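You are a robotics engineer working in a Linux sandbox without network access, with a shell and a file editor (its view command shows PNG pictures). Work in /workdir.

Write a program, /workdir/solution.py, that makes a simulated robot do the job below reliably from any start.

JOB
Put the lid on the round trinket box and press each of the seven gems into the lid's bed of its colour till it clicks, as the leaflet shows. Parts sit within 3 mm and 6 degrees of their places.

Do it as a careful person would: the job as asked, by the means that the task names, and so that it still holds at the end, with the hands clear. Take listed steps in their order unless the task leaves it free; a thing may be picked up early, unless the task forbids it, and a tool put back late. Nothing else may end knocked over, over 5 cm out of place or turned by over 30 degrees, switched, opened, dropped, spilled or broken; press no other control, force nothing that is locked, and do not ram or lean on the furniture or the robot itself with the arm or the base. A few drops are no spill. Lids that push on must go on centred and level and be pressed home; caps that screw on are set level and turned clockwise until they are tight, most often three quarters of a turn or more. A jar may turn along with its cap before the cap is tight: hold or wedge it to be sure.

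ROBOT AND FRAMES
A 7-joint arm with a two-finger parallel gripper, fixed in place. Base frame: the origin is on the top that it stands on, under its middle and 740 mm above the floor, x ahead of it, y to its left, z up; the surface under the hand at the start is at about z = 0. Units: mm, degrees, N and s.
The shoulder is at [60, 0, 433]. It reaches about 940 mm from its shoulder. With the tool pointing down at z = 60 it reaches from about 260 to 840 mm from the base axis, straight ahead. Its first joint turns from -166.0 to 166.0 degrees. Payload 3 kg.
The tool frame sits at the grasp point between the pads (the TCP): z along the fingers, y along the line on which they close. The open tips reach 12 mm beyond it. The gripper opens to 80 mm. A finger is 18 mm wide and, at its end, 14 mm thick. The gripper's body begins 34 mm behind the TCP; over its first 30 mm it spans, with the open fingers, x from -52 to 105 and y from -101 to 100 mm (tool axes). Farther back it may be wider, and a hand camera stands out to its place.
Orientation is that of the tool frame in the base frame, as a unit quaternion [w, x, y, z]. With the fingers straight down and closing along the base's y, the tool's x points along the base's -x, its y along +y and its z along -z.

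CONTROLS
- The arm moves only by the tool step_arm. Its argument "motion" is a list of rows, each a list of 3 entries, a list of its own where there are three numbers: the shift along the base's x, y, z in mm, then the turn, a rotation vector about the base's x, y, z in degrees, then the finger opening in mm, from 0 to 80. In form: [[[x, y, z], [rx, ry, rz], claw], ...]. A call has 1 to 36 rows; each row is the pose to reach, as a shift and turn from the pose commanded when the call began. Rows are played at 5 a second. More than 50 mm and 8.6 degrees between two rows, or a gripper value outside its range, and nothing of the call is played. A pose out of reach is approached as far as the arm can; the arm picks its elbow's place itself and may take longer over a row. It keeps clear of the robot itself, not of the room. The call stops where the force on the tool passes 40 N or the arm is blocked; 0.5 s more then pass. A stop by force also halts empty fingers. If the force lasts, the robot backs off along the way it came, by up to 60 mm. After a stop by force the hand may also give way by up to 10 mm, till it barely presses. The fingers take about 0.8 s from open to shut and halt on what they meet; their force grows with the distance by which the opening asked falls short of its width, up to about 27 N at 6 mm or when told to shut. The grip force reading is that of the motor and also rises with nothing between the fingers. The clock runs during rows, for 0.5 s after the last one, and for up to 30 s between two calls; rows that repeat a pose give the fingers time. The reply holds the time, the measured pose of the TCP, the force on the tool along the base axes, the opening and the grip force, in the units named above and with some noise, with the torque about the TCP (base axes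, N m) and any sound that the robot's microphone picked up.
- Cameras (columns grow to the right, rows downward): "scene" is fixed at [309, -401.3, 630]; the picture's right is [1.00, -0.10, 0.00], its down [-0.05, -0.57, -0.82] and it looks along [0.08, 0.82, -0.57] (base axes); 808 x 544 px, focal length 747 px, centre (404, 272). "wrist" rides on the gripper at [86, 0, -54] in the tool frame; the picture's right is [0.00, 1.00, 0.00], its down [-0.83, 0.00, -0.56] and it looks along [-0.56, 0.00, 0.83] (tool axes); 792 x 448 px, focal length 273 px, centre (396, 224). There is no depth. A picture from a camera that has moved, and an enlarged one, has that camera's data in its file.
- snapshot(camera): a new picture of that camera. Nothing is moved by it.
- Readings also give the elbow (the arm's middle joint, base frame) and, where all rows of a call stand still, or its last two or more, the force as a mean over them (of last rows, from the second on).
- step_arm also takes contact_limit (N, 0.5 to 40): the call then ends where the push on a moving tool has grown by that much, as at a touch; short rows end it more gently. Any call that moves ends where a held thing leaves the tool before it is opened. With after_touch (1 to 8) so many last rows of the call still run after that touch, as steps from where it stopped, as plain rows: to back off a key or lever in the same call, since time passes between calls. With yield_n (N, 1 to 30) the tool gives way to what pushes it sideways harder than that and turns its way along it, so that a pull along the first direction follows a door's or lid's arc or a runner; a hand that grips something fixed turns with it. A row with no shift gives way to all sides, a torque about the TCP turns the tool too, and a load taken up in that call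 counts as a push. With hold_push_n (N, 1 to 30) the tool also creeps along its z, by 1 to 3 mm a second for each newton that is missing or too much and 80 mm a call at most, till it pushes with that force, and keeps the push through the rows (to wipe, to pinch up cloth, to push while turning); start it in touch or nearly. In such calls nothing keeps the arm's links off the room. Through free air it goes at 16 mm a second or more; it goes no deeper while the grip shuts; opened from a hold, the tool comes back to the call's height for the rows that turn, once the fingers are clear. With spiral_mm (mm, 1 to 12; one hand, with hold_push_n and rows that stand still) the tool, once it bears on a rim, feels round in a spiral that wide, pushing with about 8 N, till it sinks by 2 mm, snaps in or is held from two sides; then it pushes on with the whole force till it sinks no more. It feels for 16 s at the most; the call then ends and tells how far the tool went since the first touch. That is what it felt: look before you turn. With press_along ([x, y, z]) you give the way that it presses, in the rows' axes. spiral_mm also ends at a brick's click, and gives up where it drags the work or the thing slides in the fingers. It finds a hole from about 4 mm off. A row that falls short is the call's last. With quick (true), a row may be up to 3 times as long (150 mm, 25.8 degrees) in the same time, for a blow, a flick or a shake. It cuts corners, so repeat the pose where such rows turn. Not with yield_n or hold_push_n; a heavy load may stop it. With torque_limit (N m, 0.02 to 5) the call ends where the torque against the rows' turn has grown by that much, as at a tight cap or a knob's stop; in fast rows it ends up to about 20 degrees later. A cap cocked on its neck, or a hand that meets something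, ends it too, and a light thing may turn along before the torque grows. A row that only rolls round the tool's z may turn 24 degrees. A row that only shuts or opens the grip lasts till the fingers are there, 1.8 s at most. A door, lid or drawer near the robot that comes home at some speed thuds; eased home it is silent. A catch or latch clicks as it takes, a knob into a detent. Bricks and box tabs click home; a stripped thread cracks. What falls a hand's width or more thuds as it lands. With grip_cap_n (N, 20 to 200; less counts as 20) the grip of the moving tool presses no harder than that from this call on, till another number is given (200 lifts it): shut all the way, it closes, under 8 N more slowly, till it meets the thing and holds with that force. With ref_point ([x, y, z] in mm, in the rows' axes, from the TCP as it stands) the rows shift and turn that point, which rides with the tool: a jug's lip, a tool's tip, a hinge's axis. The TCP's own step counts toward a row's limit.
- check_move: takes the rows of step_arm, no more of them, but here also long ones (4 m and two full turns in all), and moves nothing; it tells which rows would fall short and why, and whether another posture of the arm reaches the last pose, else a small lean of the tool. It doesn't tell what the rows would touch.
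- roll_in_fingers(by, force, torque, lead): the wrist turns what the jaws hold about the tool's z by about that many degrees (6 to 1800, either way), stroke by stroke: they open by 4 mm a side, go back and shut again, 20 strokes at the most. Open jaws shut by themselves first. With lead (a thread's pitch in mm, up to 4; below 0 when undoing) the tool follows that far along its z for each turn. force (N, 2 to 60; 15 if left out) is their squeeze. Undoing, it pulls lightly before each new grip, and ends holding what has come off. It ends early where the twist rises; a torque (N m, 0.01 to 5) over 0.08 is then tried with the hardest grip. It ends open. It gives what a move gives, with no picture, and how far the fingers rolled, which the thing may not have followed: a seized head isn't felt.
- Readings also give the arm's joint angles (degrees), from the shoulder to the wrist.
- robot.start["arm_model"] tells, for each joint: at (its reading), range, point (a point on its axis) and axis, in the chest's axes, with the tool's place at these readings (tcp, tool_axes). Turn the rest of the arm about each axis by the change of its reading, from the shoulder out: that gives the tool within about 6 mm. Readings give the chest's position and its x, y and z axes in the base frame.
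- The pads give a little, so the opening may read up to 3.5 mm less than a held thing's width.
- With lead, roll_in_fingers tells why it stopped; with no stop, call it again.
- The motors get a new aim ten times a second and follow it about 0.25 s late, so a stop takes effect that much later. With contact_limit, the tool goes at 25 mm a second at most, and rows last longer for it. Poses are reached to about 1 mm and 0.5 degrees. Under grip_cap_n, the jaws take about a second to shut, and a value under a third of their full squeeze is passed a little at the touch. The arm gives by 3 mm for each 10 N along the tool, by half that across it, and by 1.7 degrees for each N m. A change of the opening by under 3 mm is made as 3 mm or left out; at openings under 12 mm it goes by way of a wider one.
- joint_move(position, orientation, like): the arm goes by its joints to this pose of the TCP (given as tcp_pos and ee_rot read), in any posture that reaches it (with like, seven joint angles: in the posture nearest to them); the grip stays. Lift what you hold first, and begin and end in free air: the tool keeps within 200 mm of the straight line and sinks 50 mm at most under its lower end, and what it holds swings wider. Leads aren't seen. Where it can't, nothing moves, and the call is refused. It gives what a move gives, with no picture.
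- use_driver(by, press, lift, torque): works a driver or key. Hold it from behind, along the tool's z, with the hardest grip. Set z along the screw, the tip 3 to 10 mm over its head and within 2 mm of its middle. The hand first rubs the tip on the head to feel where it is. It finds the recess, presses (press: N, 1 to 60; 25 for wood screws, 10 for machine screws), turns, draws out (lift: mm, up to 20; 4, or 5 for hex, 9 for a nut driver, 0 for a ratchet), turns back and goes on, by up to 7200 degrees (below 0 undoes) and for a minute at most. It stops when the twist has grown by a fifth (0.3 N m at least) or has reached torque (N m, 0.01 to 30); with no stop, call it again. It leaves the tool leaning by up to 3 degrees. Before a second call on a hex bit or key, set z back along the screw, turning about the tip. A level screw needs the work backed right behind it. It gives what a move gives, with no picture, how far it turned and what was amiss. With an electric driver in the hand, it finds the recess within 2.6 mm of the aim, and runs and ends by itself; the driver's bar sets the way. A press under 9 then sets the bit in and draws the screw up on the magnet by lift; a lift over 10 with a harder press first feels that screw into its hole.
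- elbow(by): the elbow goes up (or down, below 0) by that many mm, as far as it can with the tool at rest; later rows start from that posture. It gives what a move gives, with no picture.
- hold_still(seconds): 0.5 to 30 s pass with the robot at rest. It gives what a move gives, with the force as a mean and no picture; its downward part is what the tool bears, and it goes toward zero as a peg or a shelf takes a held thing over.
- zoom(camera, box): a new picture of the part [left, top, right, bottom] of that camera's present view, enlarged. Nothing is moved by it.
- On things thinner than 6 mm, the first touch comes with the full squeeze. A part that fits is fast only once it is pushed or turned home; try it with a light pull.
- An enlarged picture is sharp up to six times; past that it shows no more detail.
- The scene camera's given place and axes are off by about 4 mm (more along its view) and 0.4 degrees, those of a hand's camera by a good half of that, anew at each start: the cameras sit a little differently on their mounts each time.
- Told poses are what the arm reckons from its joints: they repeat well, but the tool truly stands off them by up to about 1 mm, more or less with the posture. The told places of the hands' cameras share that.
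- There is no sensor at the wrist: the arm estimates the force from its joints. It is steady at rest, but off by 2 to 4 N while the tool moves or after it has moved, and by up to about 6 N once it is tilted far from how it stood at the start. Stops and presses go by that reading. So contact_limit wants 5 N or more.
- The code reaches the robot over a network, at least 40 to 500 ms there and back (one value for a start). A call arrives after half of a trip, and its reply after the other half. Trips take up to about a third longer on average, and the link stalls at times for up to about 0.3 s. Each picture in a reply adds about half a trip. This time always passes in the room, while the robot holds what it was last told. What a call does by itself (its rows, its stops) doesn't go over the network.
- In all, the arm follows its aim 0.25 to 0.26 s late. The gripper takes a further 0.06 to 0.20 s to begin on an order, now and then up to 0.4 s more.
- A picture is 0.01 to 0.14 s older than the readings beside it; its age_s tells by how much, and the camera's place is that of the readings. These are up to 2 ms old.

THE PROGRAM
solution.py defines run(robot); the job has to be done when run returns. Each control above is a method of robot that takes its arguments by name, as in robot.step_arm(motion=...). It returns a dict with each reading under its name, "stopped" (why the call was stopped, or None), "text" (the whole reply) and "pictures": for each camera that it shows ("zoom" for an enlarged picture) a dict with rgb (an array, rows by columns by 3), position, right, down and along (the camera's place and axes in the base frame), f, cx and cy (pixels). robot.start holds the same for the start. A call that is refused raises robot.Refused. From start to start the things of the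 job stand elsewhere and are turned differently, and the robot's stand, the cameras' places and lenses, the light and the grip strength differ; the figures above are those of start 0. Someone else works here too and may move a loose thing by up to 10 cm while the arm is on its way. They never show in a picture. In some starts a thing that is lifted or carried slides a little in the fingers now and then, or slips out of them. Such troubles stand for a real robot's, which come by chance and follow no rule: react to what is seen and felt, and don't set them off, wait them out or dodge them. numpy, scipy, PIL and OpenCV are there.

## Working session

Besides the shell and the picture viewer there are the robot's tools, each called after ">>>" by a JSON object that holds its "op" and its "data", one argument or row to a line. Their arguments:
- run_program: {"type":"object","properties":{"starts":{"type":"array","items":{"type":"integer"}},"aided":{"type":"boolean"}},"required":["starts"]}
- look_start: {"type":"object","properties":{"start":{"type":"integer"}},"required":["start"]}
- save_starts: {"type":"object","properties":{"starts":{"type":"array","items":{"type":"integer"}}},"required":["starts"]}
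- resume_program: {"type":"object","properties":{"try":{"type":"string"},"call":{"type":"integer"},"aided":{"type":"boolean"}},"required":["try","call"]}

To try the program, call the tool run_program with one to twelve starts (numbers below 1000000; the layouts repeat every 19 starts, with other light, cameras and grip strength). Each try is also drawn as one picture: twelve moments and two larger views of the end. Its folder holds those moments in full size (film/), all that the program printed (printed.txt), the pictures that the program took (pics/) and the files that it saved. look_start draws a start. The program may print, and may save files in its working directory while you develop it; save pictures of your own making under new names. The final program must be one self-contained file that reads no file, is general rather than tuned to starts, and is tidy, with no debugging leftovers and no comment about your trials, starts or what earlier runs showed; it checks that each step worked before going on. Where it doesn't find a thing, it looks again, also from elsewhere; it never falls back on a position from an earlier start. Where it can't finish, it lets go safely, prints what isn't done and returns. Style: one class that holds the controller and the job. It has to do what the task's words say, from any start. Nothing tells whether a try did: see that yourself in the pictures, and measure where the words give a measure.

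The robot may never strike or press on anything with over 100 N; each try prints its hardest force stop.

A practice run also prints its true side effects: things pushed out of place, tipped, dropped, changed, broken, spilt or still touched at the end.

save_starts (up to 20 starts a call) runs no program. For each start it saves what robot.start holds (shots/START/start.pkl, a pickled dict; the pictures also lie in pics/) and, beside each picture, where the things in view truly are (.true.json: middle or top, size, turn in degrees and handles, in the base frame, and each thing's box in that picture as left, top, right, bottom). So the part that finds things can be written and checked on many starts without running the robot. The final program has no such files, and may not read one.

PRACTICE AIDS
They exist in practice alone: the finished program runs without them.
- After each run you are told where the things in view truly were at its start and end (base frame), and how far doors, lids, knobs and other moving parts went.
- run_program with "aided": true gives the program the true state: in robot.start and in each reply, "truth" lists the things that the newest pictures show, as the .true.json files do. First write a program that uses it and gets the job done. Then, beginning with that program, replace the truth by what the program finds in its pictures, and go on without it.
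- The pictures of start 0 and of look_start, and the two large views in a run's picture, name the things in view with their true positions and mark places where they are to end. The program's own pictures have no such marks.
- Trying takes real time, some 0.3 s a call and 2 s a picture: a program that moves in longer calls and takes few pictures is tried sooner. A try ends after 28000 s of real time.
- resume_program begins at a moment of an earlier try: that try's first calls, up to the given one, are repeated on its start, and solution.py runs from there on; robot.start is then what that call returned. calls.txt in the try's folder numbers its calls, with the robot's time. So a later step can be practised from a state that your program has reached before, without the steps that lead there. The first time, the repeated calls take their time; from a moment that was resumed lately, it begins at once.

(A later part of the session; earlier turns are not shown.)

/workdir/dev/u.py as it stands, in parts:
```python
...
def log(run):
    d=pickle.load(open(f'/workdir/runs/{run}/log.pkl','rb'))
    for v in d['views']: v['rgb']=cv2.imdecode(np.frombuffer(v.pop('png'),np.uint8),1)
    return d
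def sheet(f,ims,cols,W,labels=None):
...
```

>>> {"op": "run_program", "data": {
  "starts": [20,24,25,27,28,30,31,34,36,37],
  "aided": true
}}

```text
start 20: the program ran to its end; ended at 133 s after 71 calls; force stops 0; side effects: none; picture: runs/008_start20/film.png
truly, at the start (base frame, mm): round trinket box middle [190.0, -455.0, 25.0], turned -90.0 degrees; trinket box lid middle [208.0, -245.0, 26.0], turned -72.0 degrees; red teardrop gem middle [135.0, -716.0, 14.0], turned -109.0 degrees; orange teardrop gem middle [201.0, -594.0, 14.0], turned -30.0 degrees; yellow teardrop gem middle [239.0, -687.0, 14.0], turned 158.0 degrees; green teardrop gem middle [200.0, -642.0, 14.0], turned -42.0 degrees; blue teardrop gem middle [310.0, -589.0, 8.0], turned -50.0 degrees; purple teardrop gem middle [136.0, -605.0, 14.0], turned 10.0 degrees; round pink gem middle [255.0, -741.0, 9.0], turned 170.0 degrees; jewelled box leaflet middle [436.0, -442.0, 133.0], turned -91.0 degrees; lid board middle [208.0, -245.0, 3.0], turned -72.0 degrees
truly, at the end (base frame, mm): round trinket box middle [190.0, -455.0, 25.0], turned -90.0 degrees; trinket box lid middle [208.0, -245.0, 26.0], turned -72.0 degrees; red teardrop gem middle [135.0, -716.0, 14.0], turned -109.0 degrees; orange teardrop gem middle [201.0, -594.0, 14.0], turned -30.0 degrees; yellow teardrop gem middle [239.0, -687.0, 14.0], turned 158.0 degrees; green teardrop gem middle [200.0, -642.0, 14.0], turned -42.0 degrees; blue teardrop gem middle [310.0, -589.0, 8.0], turned -50.0 degrees; purple teardrop gem middle [136.0, -605.0, 14.0], turned 10.0 degrees; round pink gem middle [255.0, -741.0, 9.0], turned 170.0 degrees; gem board middle [200.0, -645.0, 3.0], turned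 -90.0 degrees; pink t-shirt middle [462.0, -911.0, 26.0], its own corners (two of the hem, then the upper outer ends) [[480.0, -918.0, 1.0], [446.0, -860.0, 1.0], [424.0, -824.0, 5.0], [529.0, -984.0, 1.0]], the middle of its top edge [461.0, -796.0, 1.0], 24% lying open; jewelled box leaflet middle [436.0, -442.0, 133.0], turned -91.0 degrees
real 73.17873358726501

start 24: the program ran to its end; ended at 138 s after 71 calls; force stops 0; side effects: none; picture: runs/008_start24/film.png
truly, at the start (base frame, mm): round trinket box middle [240.0, -405.0, 25.0], turned -90.0 degrees; trinket box lid middle [250.0, -151.0, 26.0], turned -101.0 degrees; red teardrop gem middle [300.0, -558.0, 14.0], turned -81.0 degrees; orange teardrop gem middle [322.0, -646.0, 14.0], turned 63.0 degrees; yellow teardrop gem middle [244.0, -685.0, 9.0], turned 19.0 degrees; green teardrop gem middle [206.0, -644.0, 14.0], turned 111.0 degrees; blue teardrop gem middle [164.0, -655.0, 14.0], turned -163.0 degrees; purple teardrop gem middle [339.0, -596.0, 14.0], turned -16.0 degrees; round pink gem middle [185.0, -574.0, 14.0], turned -147.0 degrees; jewelled box leaflet middle [507.0, -415.0, 133.0], turned -92.0 degrees; lid board middle [250.0, -151.0, 3.0], turned -101.0 degrees; gem board middle [250.0, -595.0, 3.0], turned -90.0 degrees
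truly, at the end (base frame, mm): round trinket box middle [240.0, -405.0, 25.0], turned -90.0 degrees; trinket box lid middle [250.0, -151.0, 26.0], turned -101.0 degrees; red teardrop gem middle [300.0, -558.0, 14.0], turned -81.0 degrees; orange teardrop gem middle [322.0, -646.0, 14.0], turned 63.0 degrees; yellow teardrop gem middle [244.0, -685.0, 9.0], turned 19.0 degrees; green teardrop gem middle [206.0, -644.0, 14.0], turned 111.0 degrees; blue teardrop gem middle [164.0, -655.0, 14.0], turned -163.0 degrees; purple teardrop gem middle [339.0, -596.0, 14.0], turned -16.0 degrees; round pink gem middle [185.0, -574.0, 14.0], turned -147.0 degrees; gem board middle [250.0, -595.0, 3.0], turned -90.0 degrees; jewelled box leaflet middle [507.0, -415.0, 133.0], turned -92.0 degrees; lid board middle [250.0, -151.0, 3.0], turned -101.0 degrees; pink t-shirt middle [513.0, -861.0, 26.0], its own corners (two of the hem, then the upper outer ends) [[530.0, -868.0, 1.0], [496.0, -810.0, 1.0], [474.0, -774.0, 5.0], [579.0, -934.0, 1.0]], the middle of its top edge [512.0, -746.0, 1.0], 24% lying open
real 70.31396460533142

start 25: the program ran to its end; ended at 135 s after 71 calls; force stops 0; side effects: none; picture: runs/008_start25/film.png
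truly, at the start (base frame, mm): round trinket box middle [505.0, 90.0, 25.0], turned 0.0 degrees; trinket box lid middle [303.0, 105.0, 26.0], turned -9.0 degrees; red teardrop gem middle [741.0, 9.0, 14.0], turned 51.0 degrees; orange teardrop gem middle [644.0, 100.0, 14.0], turned 60.0 degrees; yellow teardrop gem middle [767.0, 96.0, 14.0], turned -75.0 degrees; green teardrop gem middle [656.0, 196.0, 12.0], turned 158.0 degrees; blue teardrop gem middle [760.0, 143.0, 14.0], turned -50.0 degrees; purple teardrop gem middle [753.0, 211.0, 6.0], turned -11.0 degrees; round pink gem middle [606.0, 166.0, 10.0], turned -112.0 degrees; jewelled box leaflet middle [461.0, 347.0, 133.0], turned -2.0 degrees; lid board middle [303.0, 105.0, 3.0], turned -9.0 degrees
truly, at the end (base frame, mm): round trinket box middle [505.0, 90.0, 25.0], turned 0.0 degrees; trinket box lid middle [303.0, 105.0, 26.0], turned -9.0 degrees; red teardrop gem middle [741.0, 9.0, 14.0], turned 51.0 degrees; orange teardrop gem middle [644.0, 100.0, 14.0], turned 60.0 degrees; yellow teardrop gem middle [767.0, 96.0, 14.0], turned -75.0 degrees; green teardrop gem middle [656.0, 196.0, 12.0], turned 158.0 degrees; blue teardrop gem middle [760.0, 143.0, 14.0], turned -50.0 degrees; purple teardrop gem middle [753.0, 211.0, 6.0], turned -11.0 degrees; round pink gem middle [606.0, 166.0, 10.0], turned -112.0 degrees; gem board middle [695.0, 100.0, 3.0], turned 0.0 degrees; jewelled box leaflet middle [461.0, 347.0, 133.0], turned -2.0 degrees; lid board middle [303.0, 105.0, 3.0], turned -9.0 degrees; pink t-shirt middle [961.0, 362.0, 26.0], its own corners (two of the hem, then the upper outer ends) [[968.0, 380.0, 1.0], [910.0, 345.0, 1.0], [874.0, 324.0, 5.0], [1034.0, 428.0,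 1.0]], the middle of its top edge [846.0, 361.0, 1.0], 24% lying open
real 71.86019539833069

start 27: the program ran to its end; ended at 121 s after 78 calls; force stops 0; side effects: none; picture: runs/008_start27/film.png
truly, at the start (base frame, mm): round trinket box middle [360.0, -263.0, 25.0], turned -43.0 degrees; trinket box lid middle [202.0, -133.0, 26.0], turned -49.0 degrees; red teardrop gem middle [544.0, -376.0, 14.0], turned 0.0 degrees; orange teardrop gem middle [463.0, -413.0, 14.0], turned -37.0 degrees; yellow teardrop gem middle [485.0, -507.0, 14.0], turned 49.0 degrees; green teardrop gem middle [607.0, -396.0, 11.0], turned -24.0 degrees; blue teardrop gem middle [500.0, -403.0, 14.0], turned -45.0 degrees; purple teardrop gem middle [538.0, -438.0, 14.0], turned 165.0 degrees; round pink gem middle [426.0, -445.0, 14.0], turned -115.0 degrees; jewelled box leaflet middle [572.0, -133.0, 133.0], turned -52.0 degrees; lid board middle [202.0, -133.0, 3.0], turned -49.0 degrees
truly, at the end (base frame, mm): round trinket box middle [360.0, -263.0, 25.0], turned -43.0 degrees; trinket box lid middle [202.0, -133.0, 26.0], turned -49.0 degrees; red teardrop gem middle [544.0, -376.0, 14.0], turned 0.0 degrees; orange teardrop gem middle [463.0, -413.0, 14.0], turned -37.0 degrees; yellow teardrop gem middle [485.0, -507.0, 14.0], turned 49.0 degrees; green teardrop gem middle [607.0, -396.0, 11.0], turned -24.0 degrees; blue teardrop gem middle [500.0, -403.0, 14.0], turned -45.0 degrees; purple teardrop gem middle [538.0, -438.0, 14.0], turned 165.0 degrees; round pink gem middle [426.0, -445.0, 14.0], turned -115.0 degrees; gem board middle [491.0, -421.0, 3.0], turned -45.0 degrees; jewelled box leaflet middle [572.0, -133.0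, 133.0], turned -52.0 degrees; lid board middle [202.0, -133.0, 3.0], turned -49.0 degrees; pink t-shirt middle [865.0, -423.0, 26.0], its own corners (two of the hem, then the upper outer ends) [[882.0, -416.0, 1.0], [818.0, -399.0, 1.0], [776.0, -389.0, 5.0], [964.0, -428.0, 1.0]], the middle of its top edge [783.0, -343.0, 1.0], 24% lying open
no view yellow teardrop gem
no view yellow teardrop gem
no view green teardrop gem
no view purple teardrop gem
real 64.10102343559265

start 28: the program ran to its end; ended at 132 s after 71 calls; force stops 0; side effects: none; picture: runs/008_start28/film.png
truly, at the start (base frame, mm): round trinket box middle [90.0, -405.0, 25.0], turned -90.0 degrees; trinket box lid middle [97.0, -215.0, 26.0], turned -92.0 degrees; red teardrop gem middle [-1.0, -600.0, 11.0], turned -92.0 degrees; orange teardrop gem middle [164.0, -670.0, 14.0], turned 139.0 degrees; yellow teardrop gem middle [150.0, -589.0, 14.0], turned -45.0 degrees; green teardrop gem middle [142.0, -531.0, 14.0], turned 8.0 degrees; blue teardrop gem middle [3.0, -563.0, 11.0], turned 19.0 degrees; purple teardrop gem middle [23.0, -699.0, 6.0], turned -133.0 degrees; round pink gem middle [78.0, -603.0, 14.0], turned 37.0 degrees
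truly, at the end (base frame, mm): round trinket box middle [90.0, -405.0, 25.0], turned -90.0 degrees; trinket box lid middle [97.0, -215.0, 26.0], turned -92.0 degrees; red teardrop gem middle [-1.0, -600.0, 11.0], turned -92.0 degrees; orange teardrop gem middle [164.0, -670.0, 14.0], turned 139.0 degrees; yellow teardrop gem middle [150.0, -589.0, 14.0], turned -45.0 degrees; green teardrop gem middle [142.0, -531.0, 14.0], turned 8.0 degrees; blue teardrop gem middle [3.0, -563.0, 11.0], turned 19.0 degrees; purple teardrop gem middle [23.0, -699.0, 6.0], turned -133.0 degrees; round pink gem middle [78.0, -603.0, 14.0], turned 37.0 degrees; gem board middle [100.0, -595.0, 3.0], turned -90.0 degrees; jewelled box leaflet middle [359.0, -396.0, 133.0], turned -89.0 degrees; pink t-shirt middle [363.0, -861.0, 26.0], its own corners (two of the hem, then the upper outer ends) [[380.0, -868.0, 1.0], [346.0, -810.0, 1.0], [324.0, -774.0, 5.0], [429.0, -934.0, 1.0]], the middle of its top edge [362.0, -746.0, 1.0], 24% lying open; lid board middle [97.0, -215.0, 3.0], turned -92.0 degrees
real 67.66092920303345

start 30: the program ran to its end; ended at 136 s after 71 calls; force stops 0; side effects: none; picture: runs/008_start30/film.png
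truly, at the start (base frame, mm): round trinket box middle [293.0, 421.0, 25.0], turned 45.0 degrees; trinket box lid middle [142.0, 284.0, 26.0], turned 34.0 degrees; red teardrop gem middle [482.0, 623.0, 12.0], turned -52.0 degrees; orange teardrop gem middle [413.0, 695.0, 8.0], turned 25.0 degrees; yellow teardrop gem middle [408.0, 510.0, 14.0], turned -142.0 degrees; green teardrop gem middle [415.0, 572.0, 14.0], turned 39.0 degrees; blue teardrop gem middle [291.0, 568.0, 8.0], turned 60.0 degrees; purple teardrop gem middle [545.0, 539.0, 8.0], turned 23.0 degrees; round pink gem middle [438.0, 492.0, 14.0], turned -15.0 degrees; lid board middle [142.0, 284.0, 3.0], turned 34.0 degrees; jewelled box leaflet middle [89.0, 601.0, 133.0], turned 51.0 degrees; gem board middle [421.0, 562.0, 3.0], turned 45.0 degrees
truly, at the end (base frame, mm): round trinket box middle [293.0, 421.0, 25.0], turned 45.0 degrees; trinket box lid middle [142.0, 284.0, 26.0], turned 34.0 degrees; red teardrop gem middle [466.0, 717.0, 7.0], turned 75.0 degrees; orange teardrop gem middle [413.0, 695.0, 8.0], turned 25.0 degrees; yellow teardrop gem middle [408.0, 510.0, 14.0], turned -142.0 degrees; green teardrop gem middle [415.0, 572.0, 14.0], turned 39.0 degrees; blue teardrop gem middle [291.0, 568.0, 8.0], turned 60.0 degrees; purple teardrop gem middle [545.0, 539.0, 8.0], turned 23.0 degrees; round pink gem middle [438.0, 492.0, 14.0], turned -15.0 degrees; gem board middle [421.0, 562.0, 3.0], turned 45.0 degrees; jewelled box leaflet middle [89.0, 601.0, 133.0], turned 51.0 degrees; lid board middle [142.0, 284.0, 3.0], turned 34.0 degrees; pink t-shirt middle [423.0, 936.0, 26.0], its own corners (two of the hem, then the upper outer ends) [[416.0, 953.0, 1.0],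 [399.0, 888.0, 1.0], [389.0, 847.0, 5.0], [428.0, 1034.0, 1.0]], the middle of its top edge [343.0, 854.0, 1.0], 24% lying open
real 71.7564480304718

start 31: the program ran to its end; ended at 130 s after 70 calls; force stops 0; side effects: none; picture: runs/008_start31/film.png
truly, at the start (base frame, mm): round trinket box middle [448.0, 182.0, 25.0], turned 3.0 degrees; red teardrop gem middle [691.0, 61.0, 14.0], turned -20.0 degrees; orange teardrop gem middle [603.0, 103.0, 14.0], turned -177.0 degrees; yellow teardrop gem middle [632.0, 236.0, 14.0], turned -14.0 degrees; green teardrop gem middle [644.0, 188.0, 14.0], turned -12.0 degrees; blue teardrop gem middle [622.0, 51.0, 8.0], turned 114.0 degrees; purple teardrop gem middle [586.0, 166.0, 14.0], turned -158.0 degrees; round pink gem middle [733.0, 110.0, 11.0], turned 85.0 degrees; gem board middle [645.0, 150.0, 3.0], turned 0.0 degrees; lid board middle [223.0, 141.0, 3.0], turned 18.0 degrees; jewelled box leaflet middle [450.0, 407.0, 133.0], turned -4.0 degrees
truly, at the end (base frame, mm): round trinket box middle [448.0, 182.0, 25.0], turned 3.0 degrees; trinket box lid middle [223.0, 141.0, 26.0], turned 18.0 degrees; red teardrop gem middle [691.0, 61.0, 14.0], turned -20.0 degrees; orange teardrop gem middle [603.0, 103.0, 14.0], turned -177.0 degrees; green teardrop gem middle [644.0, 188.0, 14.0], turned -12.0 degrees; blue teardrop gem middle [622.0, 51.0, 8.0], turned 114.0 degrees; purple teardrop gem middle [586.0, 166.0, 14.0], turned -158.0 degrees; round pink gem middle [733.0, 110.0, 11.0], turned 85.0 degrees; gem board middle [645.0, 150.0, 3.0], turned 0.0 degrees; pink t-shirt middle [911.0, 412.0, 26.0], its own corners (two of the hem, then the upper outer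 ends) [[918.0, 430.0, 1.0], [860.0, 396.0, 1.0], [824.0, 374.0, 5.0], [984.0, 478.0, 1.0]], the middle of its top edge [796.0, 411.0, 1.0], 24% lying open; jewelled box leaflet middle [450.0, 407.0, 133.0], turned -4.0 degrees
real 69.69842982292175

start 34: the program ran to its end; ended at 136 s after 72 calls; force stops 0; side effects: none; picture: runs/008_start34/film.png
truly, at the start (base frame, mm): round trinket box middle [90.0, -505.0, 25.0], turned -90.0 degrees; trinket box lid middle [103.0, -285.0, 26.0], turned -109.0 degrees; red teardrop gem middle [41.0, -665.0, 14.0], turned -32.0 degrees; orange teardrop gem middle [57.0, -743.0, 14.0], turned 106.0 degrees; yellow teardrop gem middle [105.0, -713.0, 14.0], turned -102.0 degrees; green teardrop gem middle [197.0, -673.0, 12.0], turned -92.0 degrees; blue teardrop gem middle [187.0, -781.0, 11.0], turned 18.0 degrees; purple teardrop gem middle [186.0, -730.0, 14.0], turned 55.0 degrees; round pink gem middle [86.0, -670.0, 14.0], turned 5.0 degrees; jewelled box leaflet middle [340.0, -523.0, 133.0], turned -87.0 degrees; gem board middle [100.0, -695.0, 3.0], turned -90.0 degrees; lid board middle [103.0, -285.0, 3.0], turned -109.0 degrees
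truly, at the end (base frame, mm): round trinket box middle [90.0, -505.0, 25.0], turned -90.0 degrees; trinket box lid middle [103.0, -285.0, 26.0], turned -109.0 degrees; red teardrop gem middle [41.0, -665.0, 14.0], turned -32.0 degrees; orange teardrop gem middle [57.0, -743.0, 14.0], turned 106.0 degrees; yellow teardrop gem middle [105.0, -713.0, 14.0], turned -102.0 degrees; green teardrop gem middle [197.0, -673.0, 12.0], turned -92.0 degrees; blue teardrop gem middle [187.0, -781.0, 11.0], turned 18.0 degrees; purple teardrop gem middle [186.0, -730.0, 14.0], turned 55.0 degrees; round pink gem middle [86.0, -670.0, 14.0], turned 5.0 degrees; gem board middle [100.0, -695.0, 3.0], turned -90.0 degrees; jewelled box leaflet middle [340.0, -523.0, 133.0], turned -87.0 degrees; lid board middle [103.0, -285.0, 3.0], turned -109.0 degrees; pink t-shirt middle [363.0, -961.0, 26.0], its own corners (two of the hem, then the upper outer ends) [[380.0, -968.0, 1.0], [346.0, -910.0, 1.0], [324.0, -874.0, 5.0], [429.0, -1034.0, 1.0]], the middle of its top edge [362.0, -846.0, 1.0], 24% lying open
real 73.68050384521484

start 36: the program ran to its end; ended at 134 s after 71 calls; force stops 0; side effects: none; picture: runs/008_start36/film.png
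truly, at the start (base frame, mm): round trinket box middle [126.0, -437.0, 25.0], turned -80.0 degrees; trinket box lid middle [106.0, -226.0, 26.0], turned -80.0 degrees; red teardrop gem middle [3.0, -623.0, 8.0], turned 164.0 degrees; orange teardrop gem middle [205.0, -575.0, 8.0], turned 109.0 degrees; yellow teardrop gem middle [49.0, -601.0, 14.0], turned 27.0 degrees; green teardrop gem middle [169.0, -645.0, 14.0], turned -60.0 degrees; blue teardrop gem middle [144.0, -718.0, 14.0], turned 162.0 degrees; purple teardrop gem middle [59.0, -694.0, 14.0], turned 152.0 degrees; round pink gem middle [104.0, -649.0, 14.0], turned 167.0 degrees; jewelled box leaflet middle [347.0, -442.0, 133.0], turned -93.0 degrees; lid board middle [106.0, -226.0, 3.0], turned -80.0 degrees
truly, at the end (base frame, mm): round trinket box middle [126.0, -437.0, 25.0], turned -80.0 degrees; trinket box lid middle [106.0, -226.0, 26.0], turned -80.0 degrees; red teardrop gem middle [3.0, -623.0, 8.0], turned 164.0 degrees; yellow teardrop gem middle [49.0, -601.0, 14.0], turned 27.0 degrees; green teardrop gem middle [169.0, -645.0, 14.0], turned -60.0 degrees; blue teardrop gem middle [144.0, -718.0, 14.0], turned 162.0 degrees; purple teardrop gem middle [59.0, -694.0, 14.0], turned 152.0 degrees; round pink gem middle [104.0, -649.0, 14.0], turned 167.0 degrees; gem board middle [100.0, -645.0, 3.0], turned -90.0 degrees; jewelled box leaflet middle [347.0, -442.0, 133.0], turned -93.0 degrees; pink t-shirt middle [363.0, -911.0, 26.0], its own corners (two of the hem, then the upper outer ends) [[380.0, -918.0, 1.0], [346.0, -860.0, 1.0], [324.0, -824.0, 5.0], [429.0, -984.0, 1.0]], the middle of its top edge [362.0, -796.0, 1.0], 24% lying open; lid board middle [106.0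, -226.0, 3.0], turned -80.0 degrees
real 69.9090187549591

start 37: the program ran to its end; ended at 154 s after 73 calls; force stops 0; side effects: none; picture: runs/008_start37/film.png
truly, at the start (base frame, mm): round trinket box middle [223.0, 491.0, 25.0], turned 45.0 degrees; trinket box lid middle [46.0, 336.0, 26.0], turned 47.0 degrees; red teardrop gem middle [234.0, 611.0, 7.0], turned -18.0 degrees; orange teardrop gem middle [332.0, 583.0, 14.0], turned 128.0 degrees; yellow teardrop gem middle [419.0, 660.0, 14.0], turned -148.0 degrees; green teardrop gem middle [422.0, 601.0, 14.0], turned -141.0 degrees; blue teardrop gem middle [290.0, 612.0, 14.0], turned 179.0 degrees; purple teardrop gem middle [277.0, 716.0, 8.0], turned -150.0 degrees; round pink gem middle [383.0, 679.0, 14.0], turned 131.0 degrees; lid board middle [46.0, 336.0, 3.0], turned 47.0 degrees; jewelled box leaflet middle [61.0, 714.0, 133.0], turned 38.0 degrees
truly, at the end (base frame, mm): round trinket box middle [223.0, 491.0, 25.0], turned 45.0 degrees; trinket box lid middle [46.0, 336.0, 26.0], turned 47.0 degrees; red teardrop gem middle [234.0, 611.0, 7.0], turned -18.0 degrees; orange teardrop gem middle [332.0, 583.0, 14.0], turned 128.0 degrees; yellow teardrop gem middle [419.0, 660.0, 14.0], turned -148.0 degrees; green teardrop gem middle [422.0, 601.0, 14.0], turned -141.0 degrees; blue teardrop gem middle [290.0, 612.0, 14.0], turned 179.0 degrees; purple teardrop gem middle [277.0, 716.0, 8.0], turned -150.0 degrees; round pink gem middle [383.0, 679.0, 14.0], turned 131.0 degrees; gem board middle [350.0, 633.0, 3.0], turned 45.0 degrees; jewelled box leaflet middle [61.0, 714.0, 133.0], turned 38.0 degrees; pink t-shirt middle [352.0, 1006.0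, 26.0], its own corners (two of the hem, then the upper outer ends) [[345.0, 1024.0, 1.0], [328.0, 959.0, 1.0], [318.0, 918.0, 5.0], [357.0, 1105.0, 1.0]], the middle of its top edge [272.0, 925.0, 1.0], 24% lying open
real 80.49656629562378
```

```bash
cd /workdir; python3 -c "
import sys; sys.path.insert(0,'dev')
from u import *
d=log('008_start27')
for v in d['views']: print(v['tag'][:6],v['joints'])
" | head -22; python3 -c "
import sys; sys.path.insert(0,'dev')
from u import *
a=cv2.imread('runs/003_start3/pics/003_zoom.png')[:,:,::-1]; b=cv2.imread('runs/003_start3/pics/013_zoom.png')[:,:,::-1]
ims=[cv2.resize(x,None,fx=4,fy=4,interpolation=cv2.INTER_CUBIC) for x in (a[140:280,330:610],a[260:400,360:640],b[130:350,270:710])]
sheet('view/a.png',ims,2,800)"
```

```text
over [-14.3, -30.4, -22.3, 148.0, -28.7, 66.0, -68.4]
scene [-14.3, -30.4, -22.3, 148.0, -28.7, 66.0, -68.4]
over [-39.4, -28.4, -5.1, 149.2, 14.1, 60.6, 80.6]
scene [-39.4, -28.4, -5.1, 149.2, 14.1, 60.6, 80.6]
box [-37.7, 4.0, -0.3, 156.8, 0.6, 19.2, 82.9]
box [-43.1, 1.8, 1.2, 160.3, 0.1, 18.0, -10.7]
box [-47.8, 4.3, 3.2, 156.3, -0.2, 19.4, -93.2]
box [-52.9, 7.0, 10.4, 152.5, -3.4, 20.4, -168.4]
lid [-61.6, -30.0, 27.4, 173.8, 29.5, 46.8, -163.3]
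lid [-101.7, -22.9, 61.0, 172.7, 15.5, 27.3, -75.3]
lid [-105.7, -15.6, 78.2, 171.4, 50.3, 34.1, -3.7]
scan [-163.3, -50.3, 111.7, 110.4, 68.4, 69.5, 52.4]
scan [-163.8, -56.3, 109.5, 112.4, 47.8, 53.6, -121.1]
red te [-163.7, -76.7, 117.7, 100.4, 80.4, 60.9, -200.5]
red te [-160.1, -78.3, 115.5, 105.0, 84.2, 62.4, -88.0]
red te [-157.8, -80.6, 113.8, 103.9, 85.8, 64.6, 29.2]
orange [-160.8, -79.2, 113.8, 111.6, 88.4, 64.2, 25.8]
orange [-162.4, -79.1, 113.8, 112.5, 88.7, 64.3, -91.5]
orange [-164.0, -81.0, 112.9, 108.3, 88.6, 65.6, -204.8]
yellow [-163.0, -87.9, 108.4, 109.3, 94.5, 71.8, -138.0]
green  [-163.7, -98.6, 97.8, 87.3, 98.5, 81.7, 33.5]
green  [-163.7, -90.2, 107.6, 89.4, 89.8, 72.2, -82.2]
```

View /workdir/view/a.png

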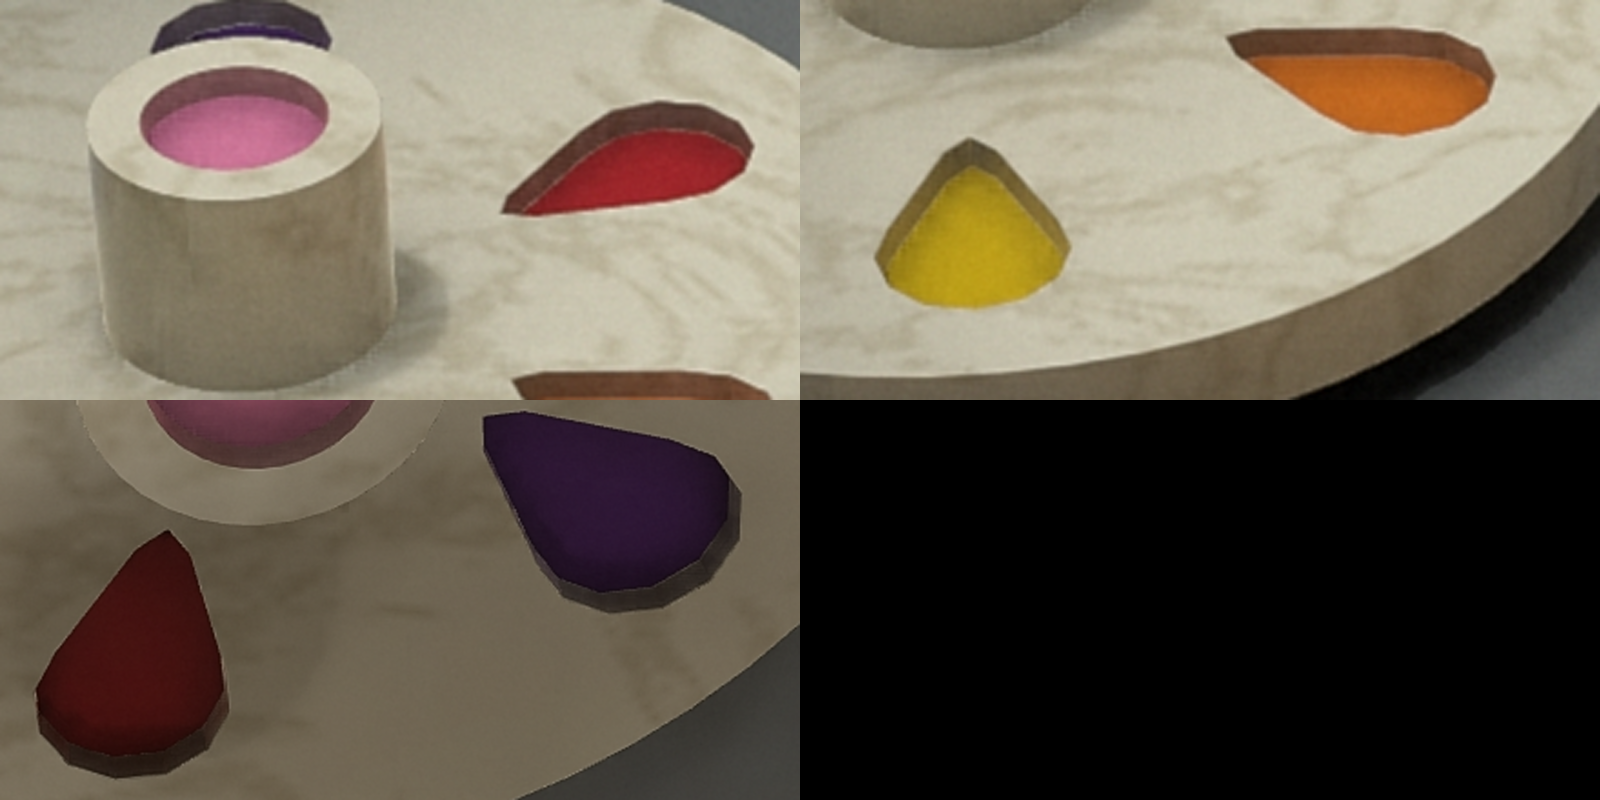

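```bash
cd /workdir; ls; ls dev runs view; cat dev/p0_head.py
```

```text
dev
pics
runs
shots
solution.py
start0
view
dev:
explore_base.py
layouts.py
mont.py
p0_head.py
p1_motion.py
u.py
x_collect.py
x_layouts.py

runs:
002_start3
003_start3
004_start3
006_start0
006_start10
006_start13
007_start21
007_start23
008_start20
008_start24
008_start25
008_start27
008_start28
008_start30
008_start31
008_start34
008_start36
008_start37

view:
a.png
b.png
m0.png
m1.png
m2.png
r024.png
r045.png
"""Put the lid on the trinket box and press the seven gems into their beds.

Poses are 4 x 4 matrices in the base frame; lengths are in mm and angles in degrees.
"""
import itertools

import cv2
import numpy as np
from scipy.optimize import least_squares
from scipy.spatial import ConvexHull
from scipy.spatial.transform import Rotation

UP = np.array([0.0, 0.0, 1.0])


def unit(v):
    v = np.asarray(v, float)
    return v / np.maximum(np.linalg.norm(v, axis=-1, keepdims=True), 1e-9)


def wrap(angle):
    return (angle + 180.0) % 360.0 - 180.0


def bearing(v):
    return np.degrees(np.arctan2(v[..., 1], v[..., 0]))


def heading(angle):
    a = np.radians(angle)
    return np.stack([np.cos(a), np.sin(a), np.zeros_like(a)], -1)


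def angle_between(a, b):
    return np.degrees(np.arccos(np.clip((unit(a) * unit(b)).sum(-1), -1, 1)))


def turn(rotvec):
    return Rotation.from_rotvec(rotvec, degrees=True).as_matrix()


def rotvec_of(matrix):
    return Rotation.from_matrix(matrix[..., :3, :3]).as_rotvec(degrees=True)


def swing(a, b):
    """Rotation vector of the shortest turn from direction a to direction b."""
    return unit(np.cross(a, b)) * angle_between(a, b)[..., None]


def pose(position=(0, 0, 0), rotation=np.eye(3)):
    position, rotation = np.asarray(position, float), np.asarray(rotation)[..., :3, :3]
    out = np.zeros(np.broadcast_shapes(position.shape[:-1], rotation.shape[:-2]) + (4, 4))
    out[..., :3, :3], out[..., :3, 3], out[..., 3, 3] = rotation, position, 1.0
    return out


def level_pose(x, y, z, yaw):
    return pose([x, y, z], turn(UP * yaw))


def shifted(frame, shift):
    return pose(frame[..., :3, 3] + shift, frame)


def nudged(frame, step):
    """The frame shifted by step[:3] and turned about its own origin by step[3:]."""
    return pose(frame[:3, 3] + step[:3], turn(step[3:]) @ frame[:3, :3])


def apply(frame, points):
    return np.asarray(points, float) @ np.swapaxes(frame[..., :3, :3], -1, -2) + (
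        frame[..., None, :3, 3] if frame.ndim > 2 else frame[:3, 3])


def inverse(frame):
    return np.linalg.inv(frame)


def tool_axes(yaw, pitch=0.0, roll=0.0):
    """Fingers down and the hand camera toward yaw; a positive pitch lifts the camera."""
    angles = np.stack(np.broadcast_arrays(yaw, -np.asarray(pitch), 180.0 + np.asarray(roll)), -1)
    return Rotation.from_euler("ZYX", angles, degrees=True).as_matrix()


def grid(*axes):
    return np.stack(np.meshgrid(*axes, indexing="ij"), -1).reshape(-1, len(axes)).astype(float)


def ring(radius, z, count, phase=0.0):
    return radius * heading(phase + np.arange(count) * 360.0 / count) + UP * z


def at_height(outline, z):
    return np.c_[outline[:, :2], np.full(len(outline), float(z))]


def along_edges(starts, ends, spacing):
    """Points spread along line segments, with the segments' directions."""
    counts = np.maximum(1, np.round(np.linalg.norm(ends - starts, axis=1) / spacing)).astype(int)
    index = np.repeat(np.arange(len(starts)), counts)
    share = np.concatenate([(np.arange(n) + 0.5) / n for n in counts])[:, None]
    return starts[index] + share * (ends - starts)[index], unit(ends - starts)[index]


def along_outline(outline, spacing):
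    return along_edges(outline, np.roll(outline, -1, 0), spacing)


# The robot: shoulder axis, stand, and the hand as boxes (low corner, high corner) in the tool frame.
SHOULDER = np.array([60.0, 0.0, 433.0])
STAND = np.array([[-200, -130, 70], [146, 214, 100]], float)
FINGER_BOXES = np.array([[[-9, 0, -6], [9, 14, 12]], [[-10.5, 5, -34], [10.5, 27, -6]]], float)
BODY_BOXES = np.array([[[-32, -103, -126], [32, 103, -34]], [[68, -17, -80], [105, 17, -34]],
                       [[32, -10, -100], [90, 10, -60]], [[-80, -80, -280], [80, 80, -105]]], float)
TWIST_LIMIT = 148.0
WRIST_REACH = (205.0, 712.0)

BOARD = np.array([[80, 90, 6], [-80, 90, 6], [-80, -90, 6], [80, -90, 6]], float)
LEAFLET = np.array([[-210, -96, 0], [210, -96, 0], [210, 62, 265], [-210, 62, 265]], float)
```

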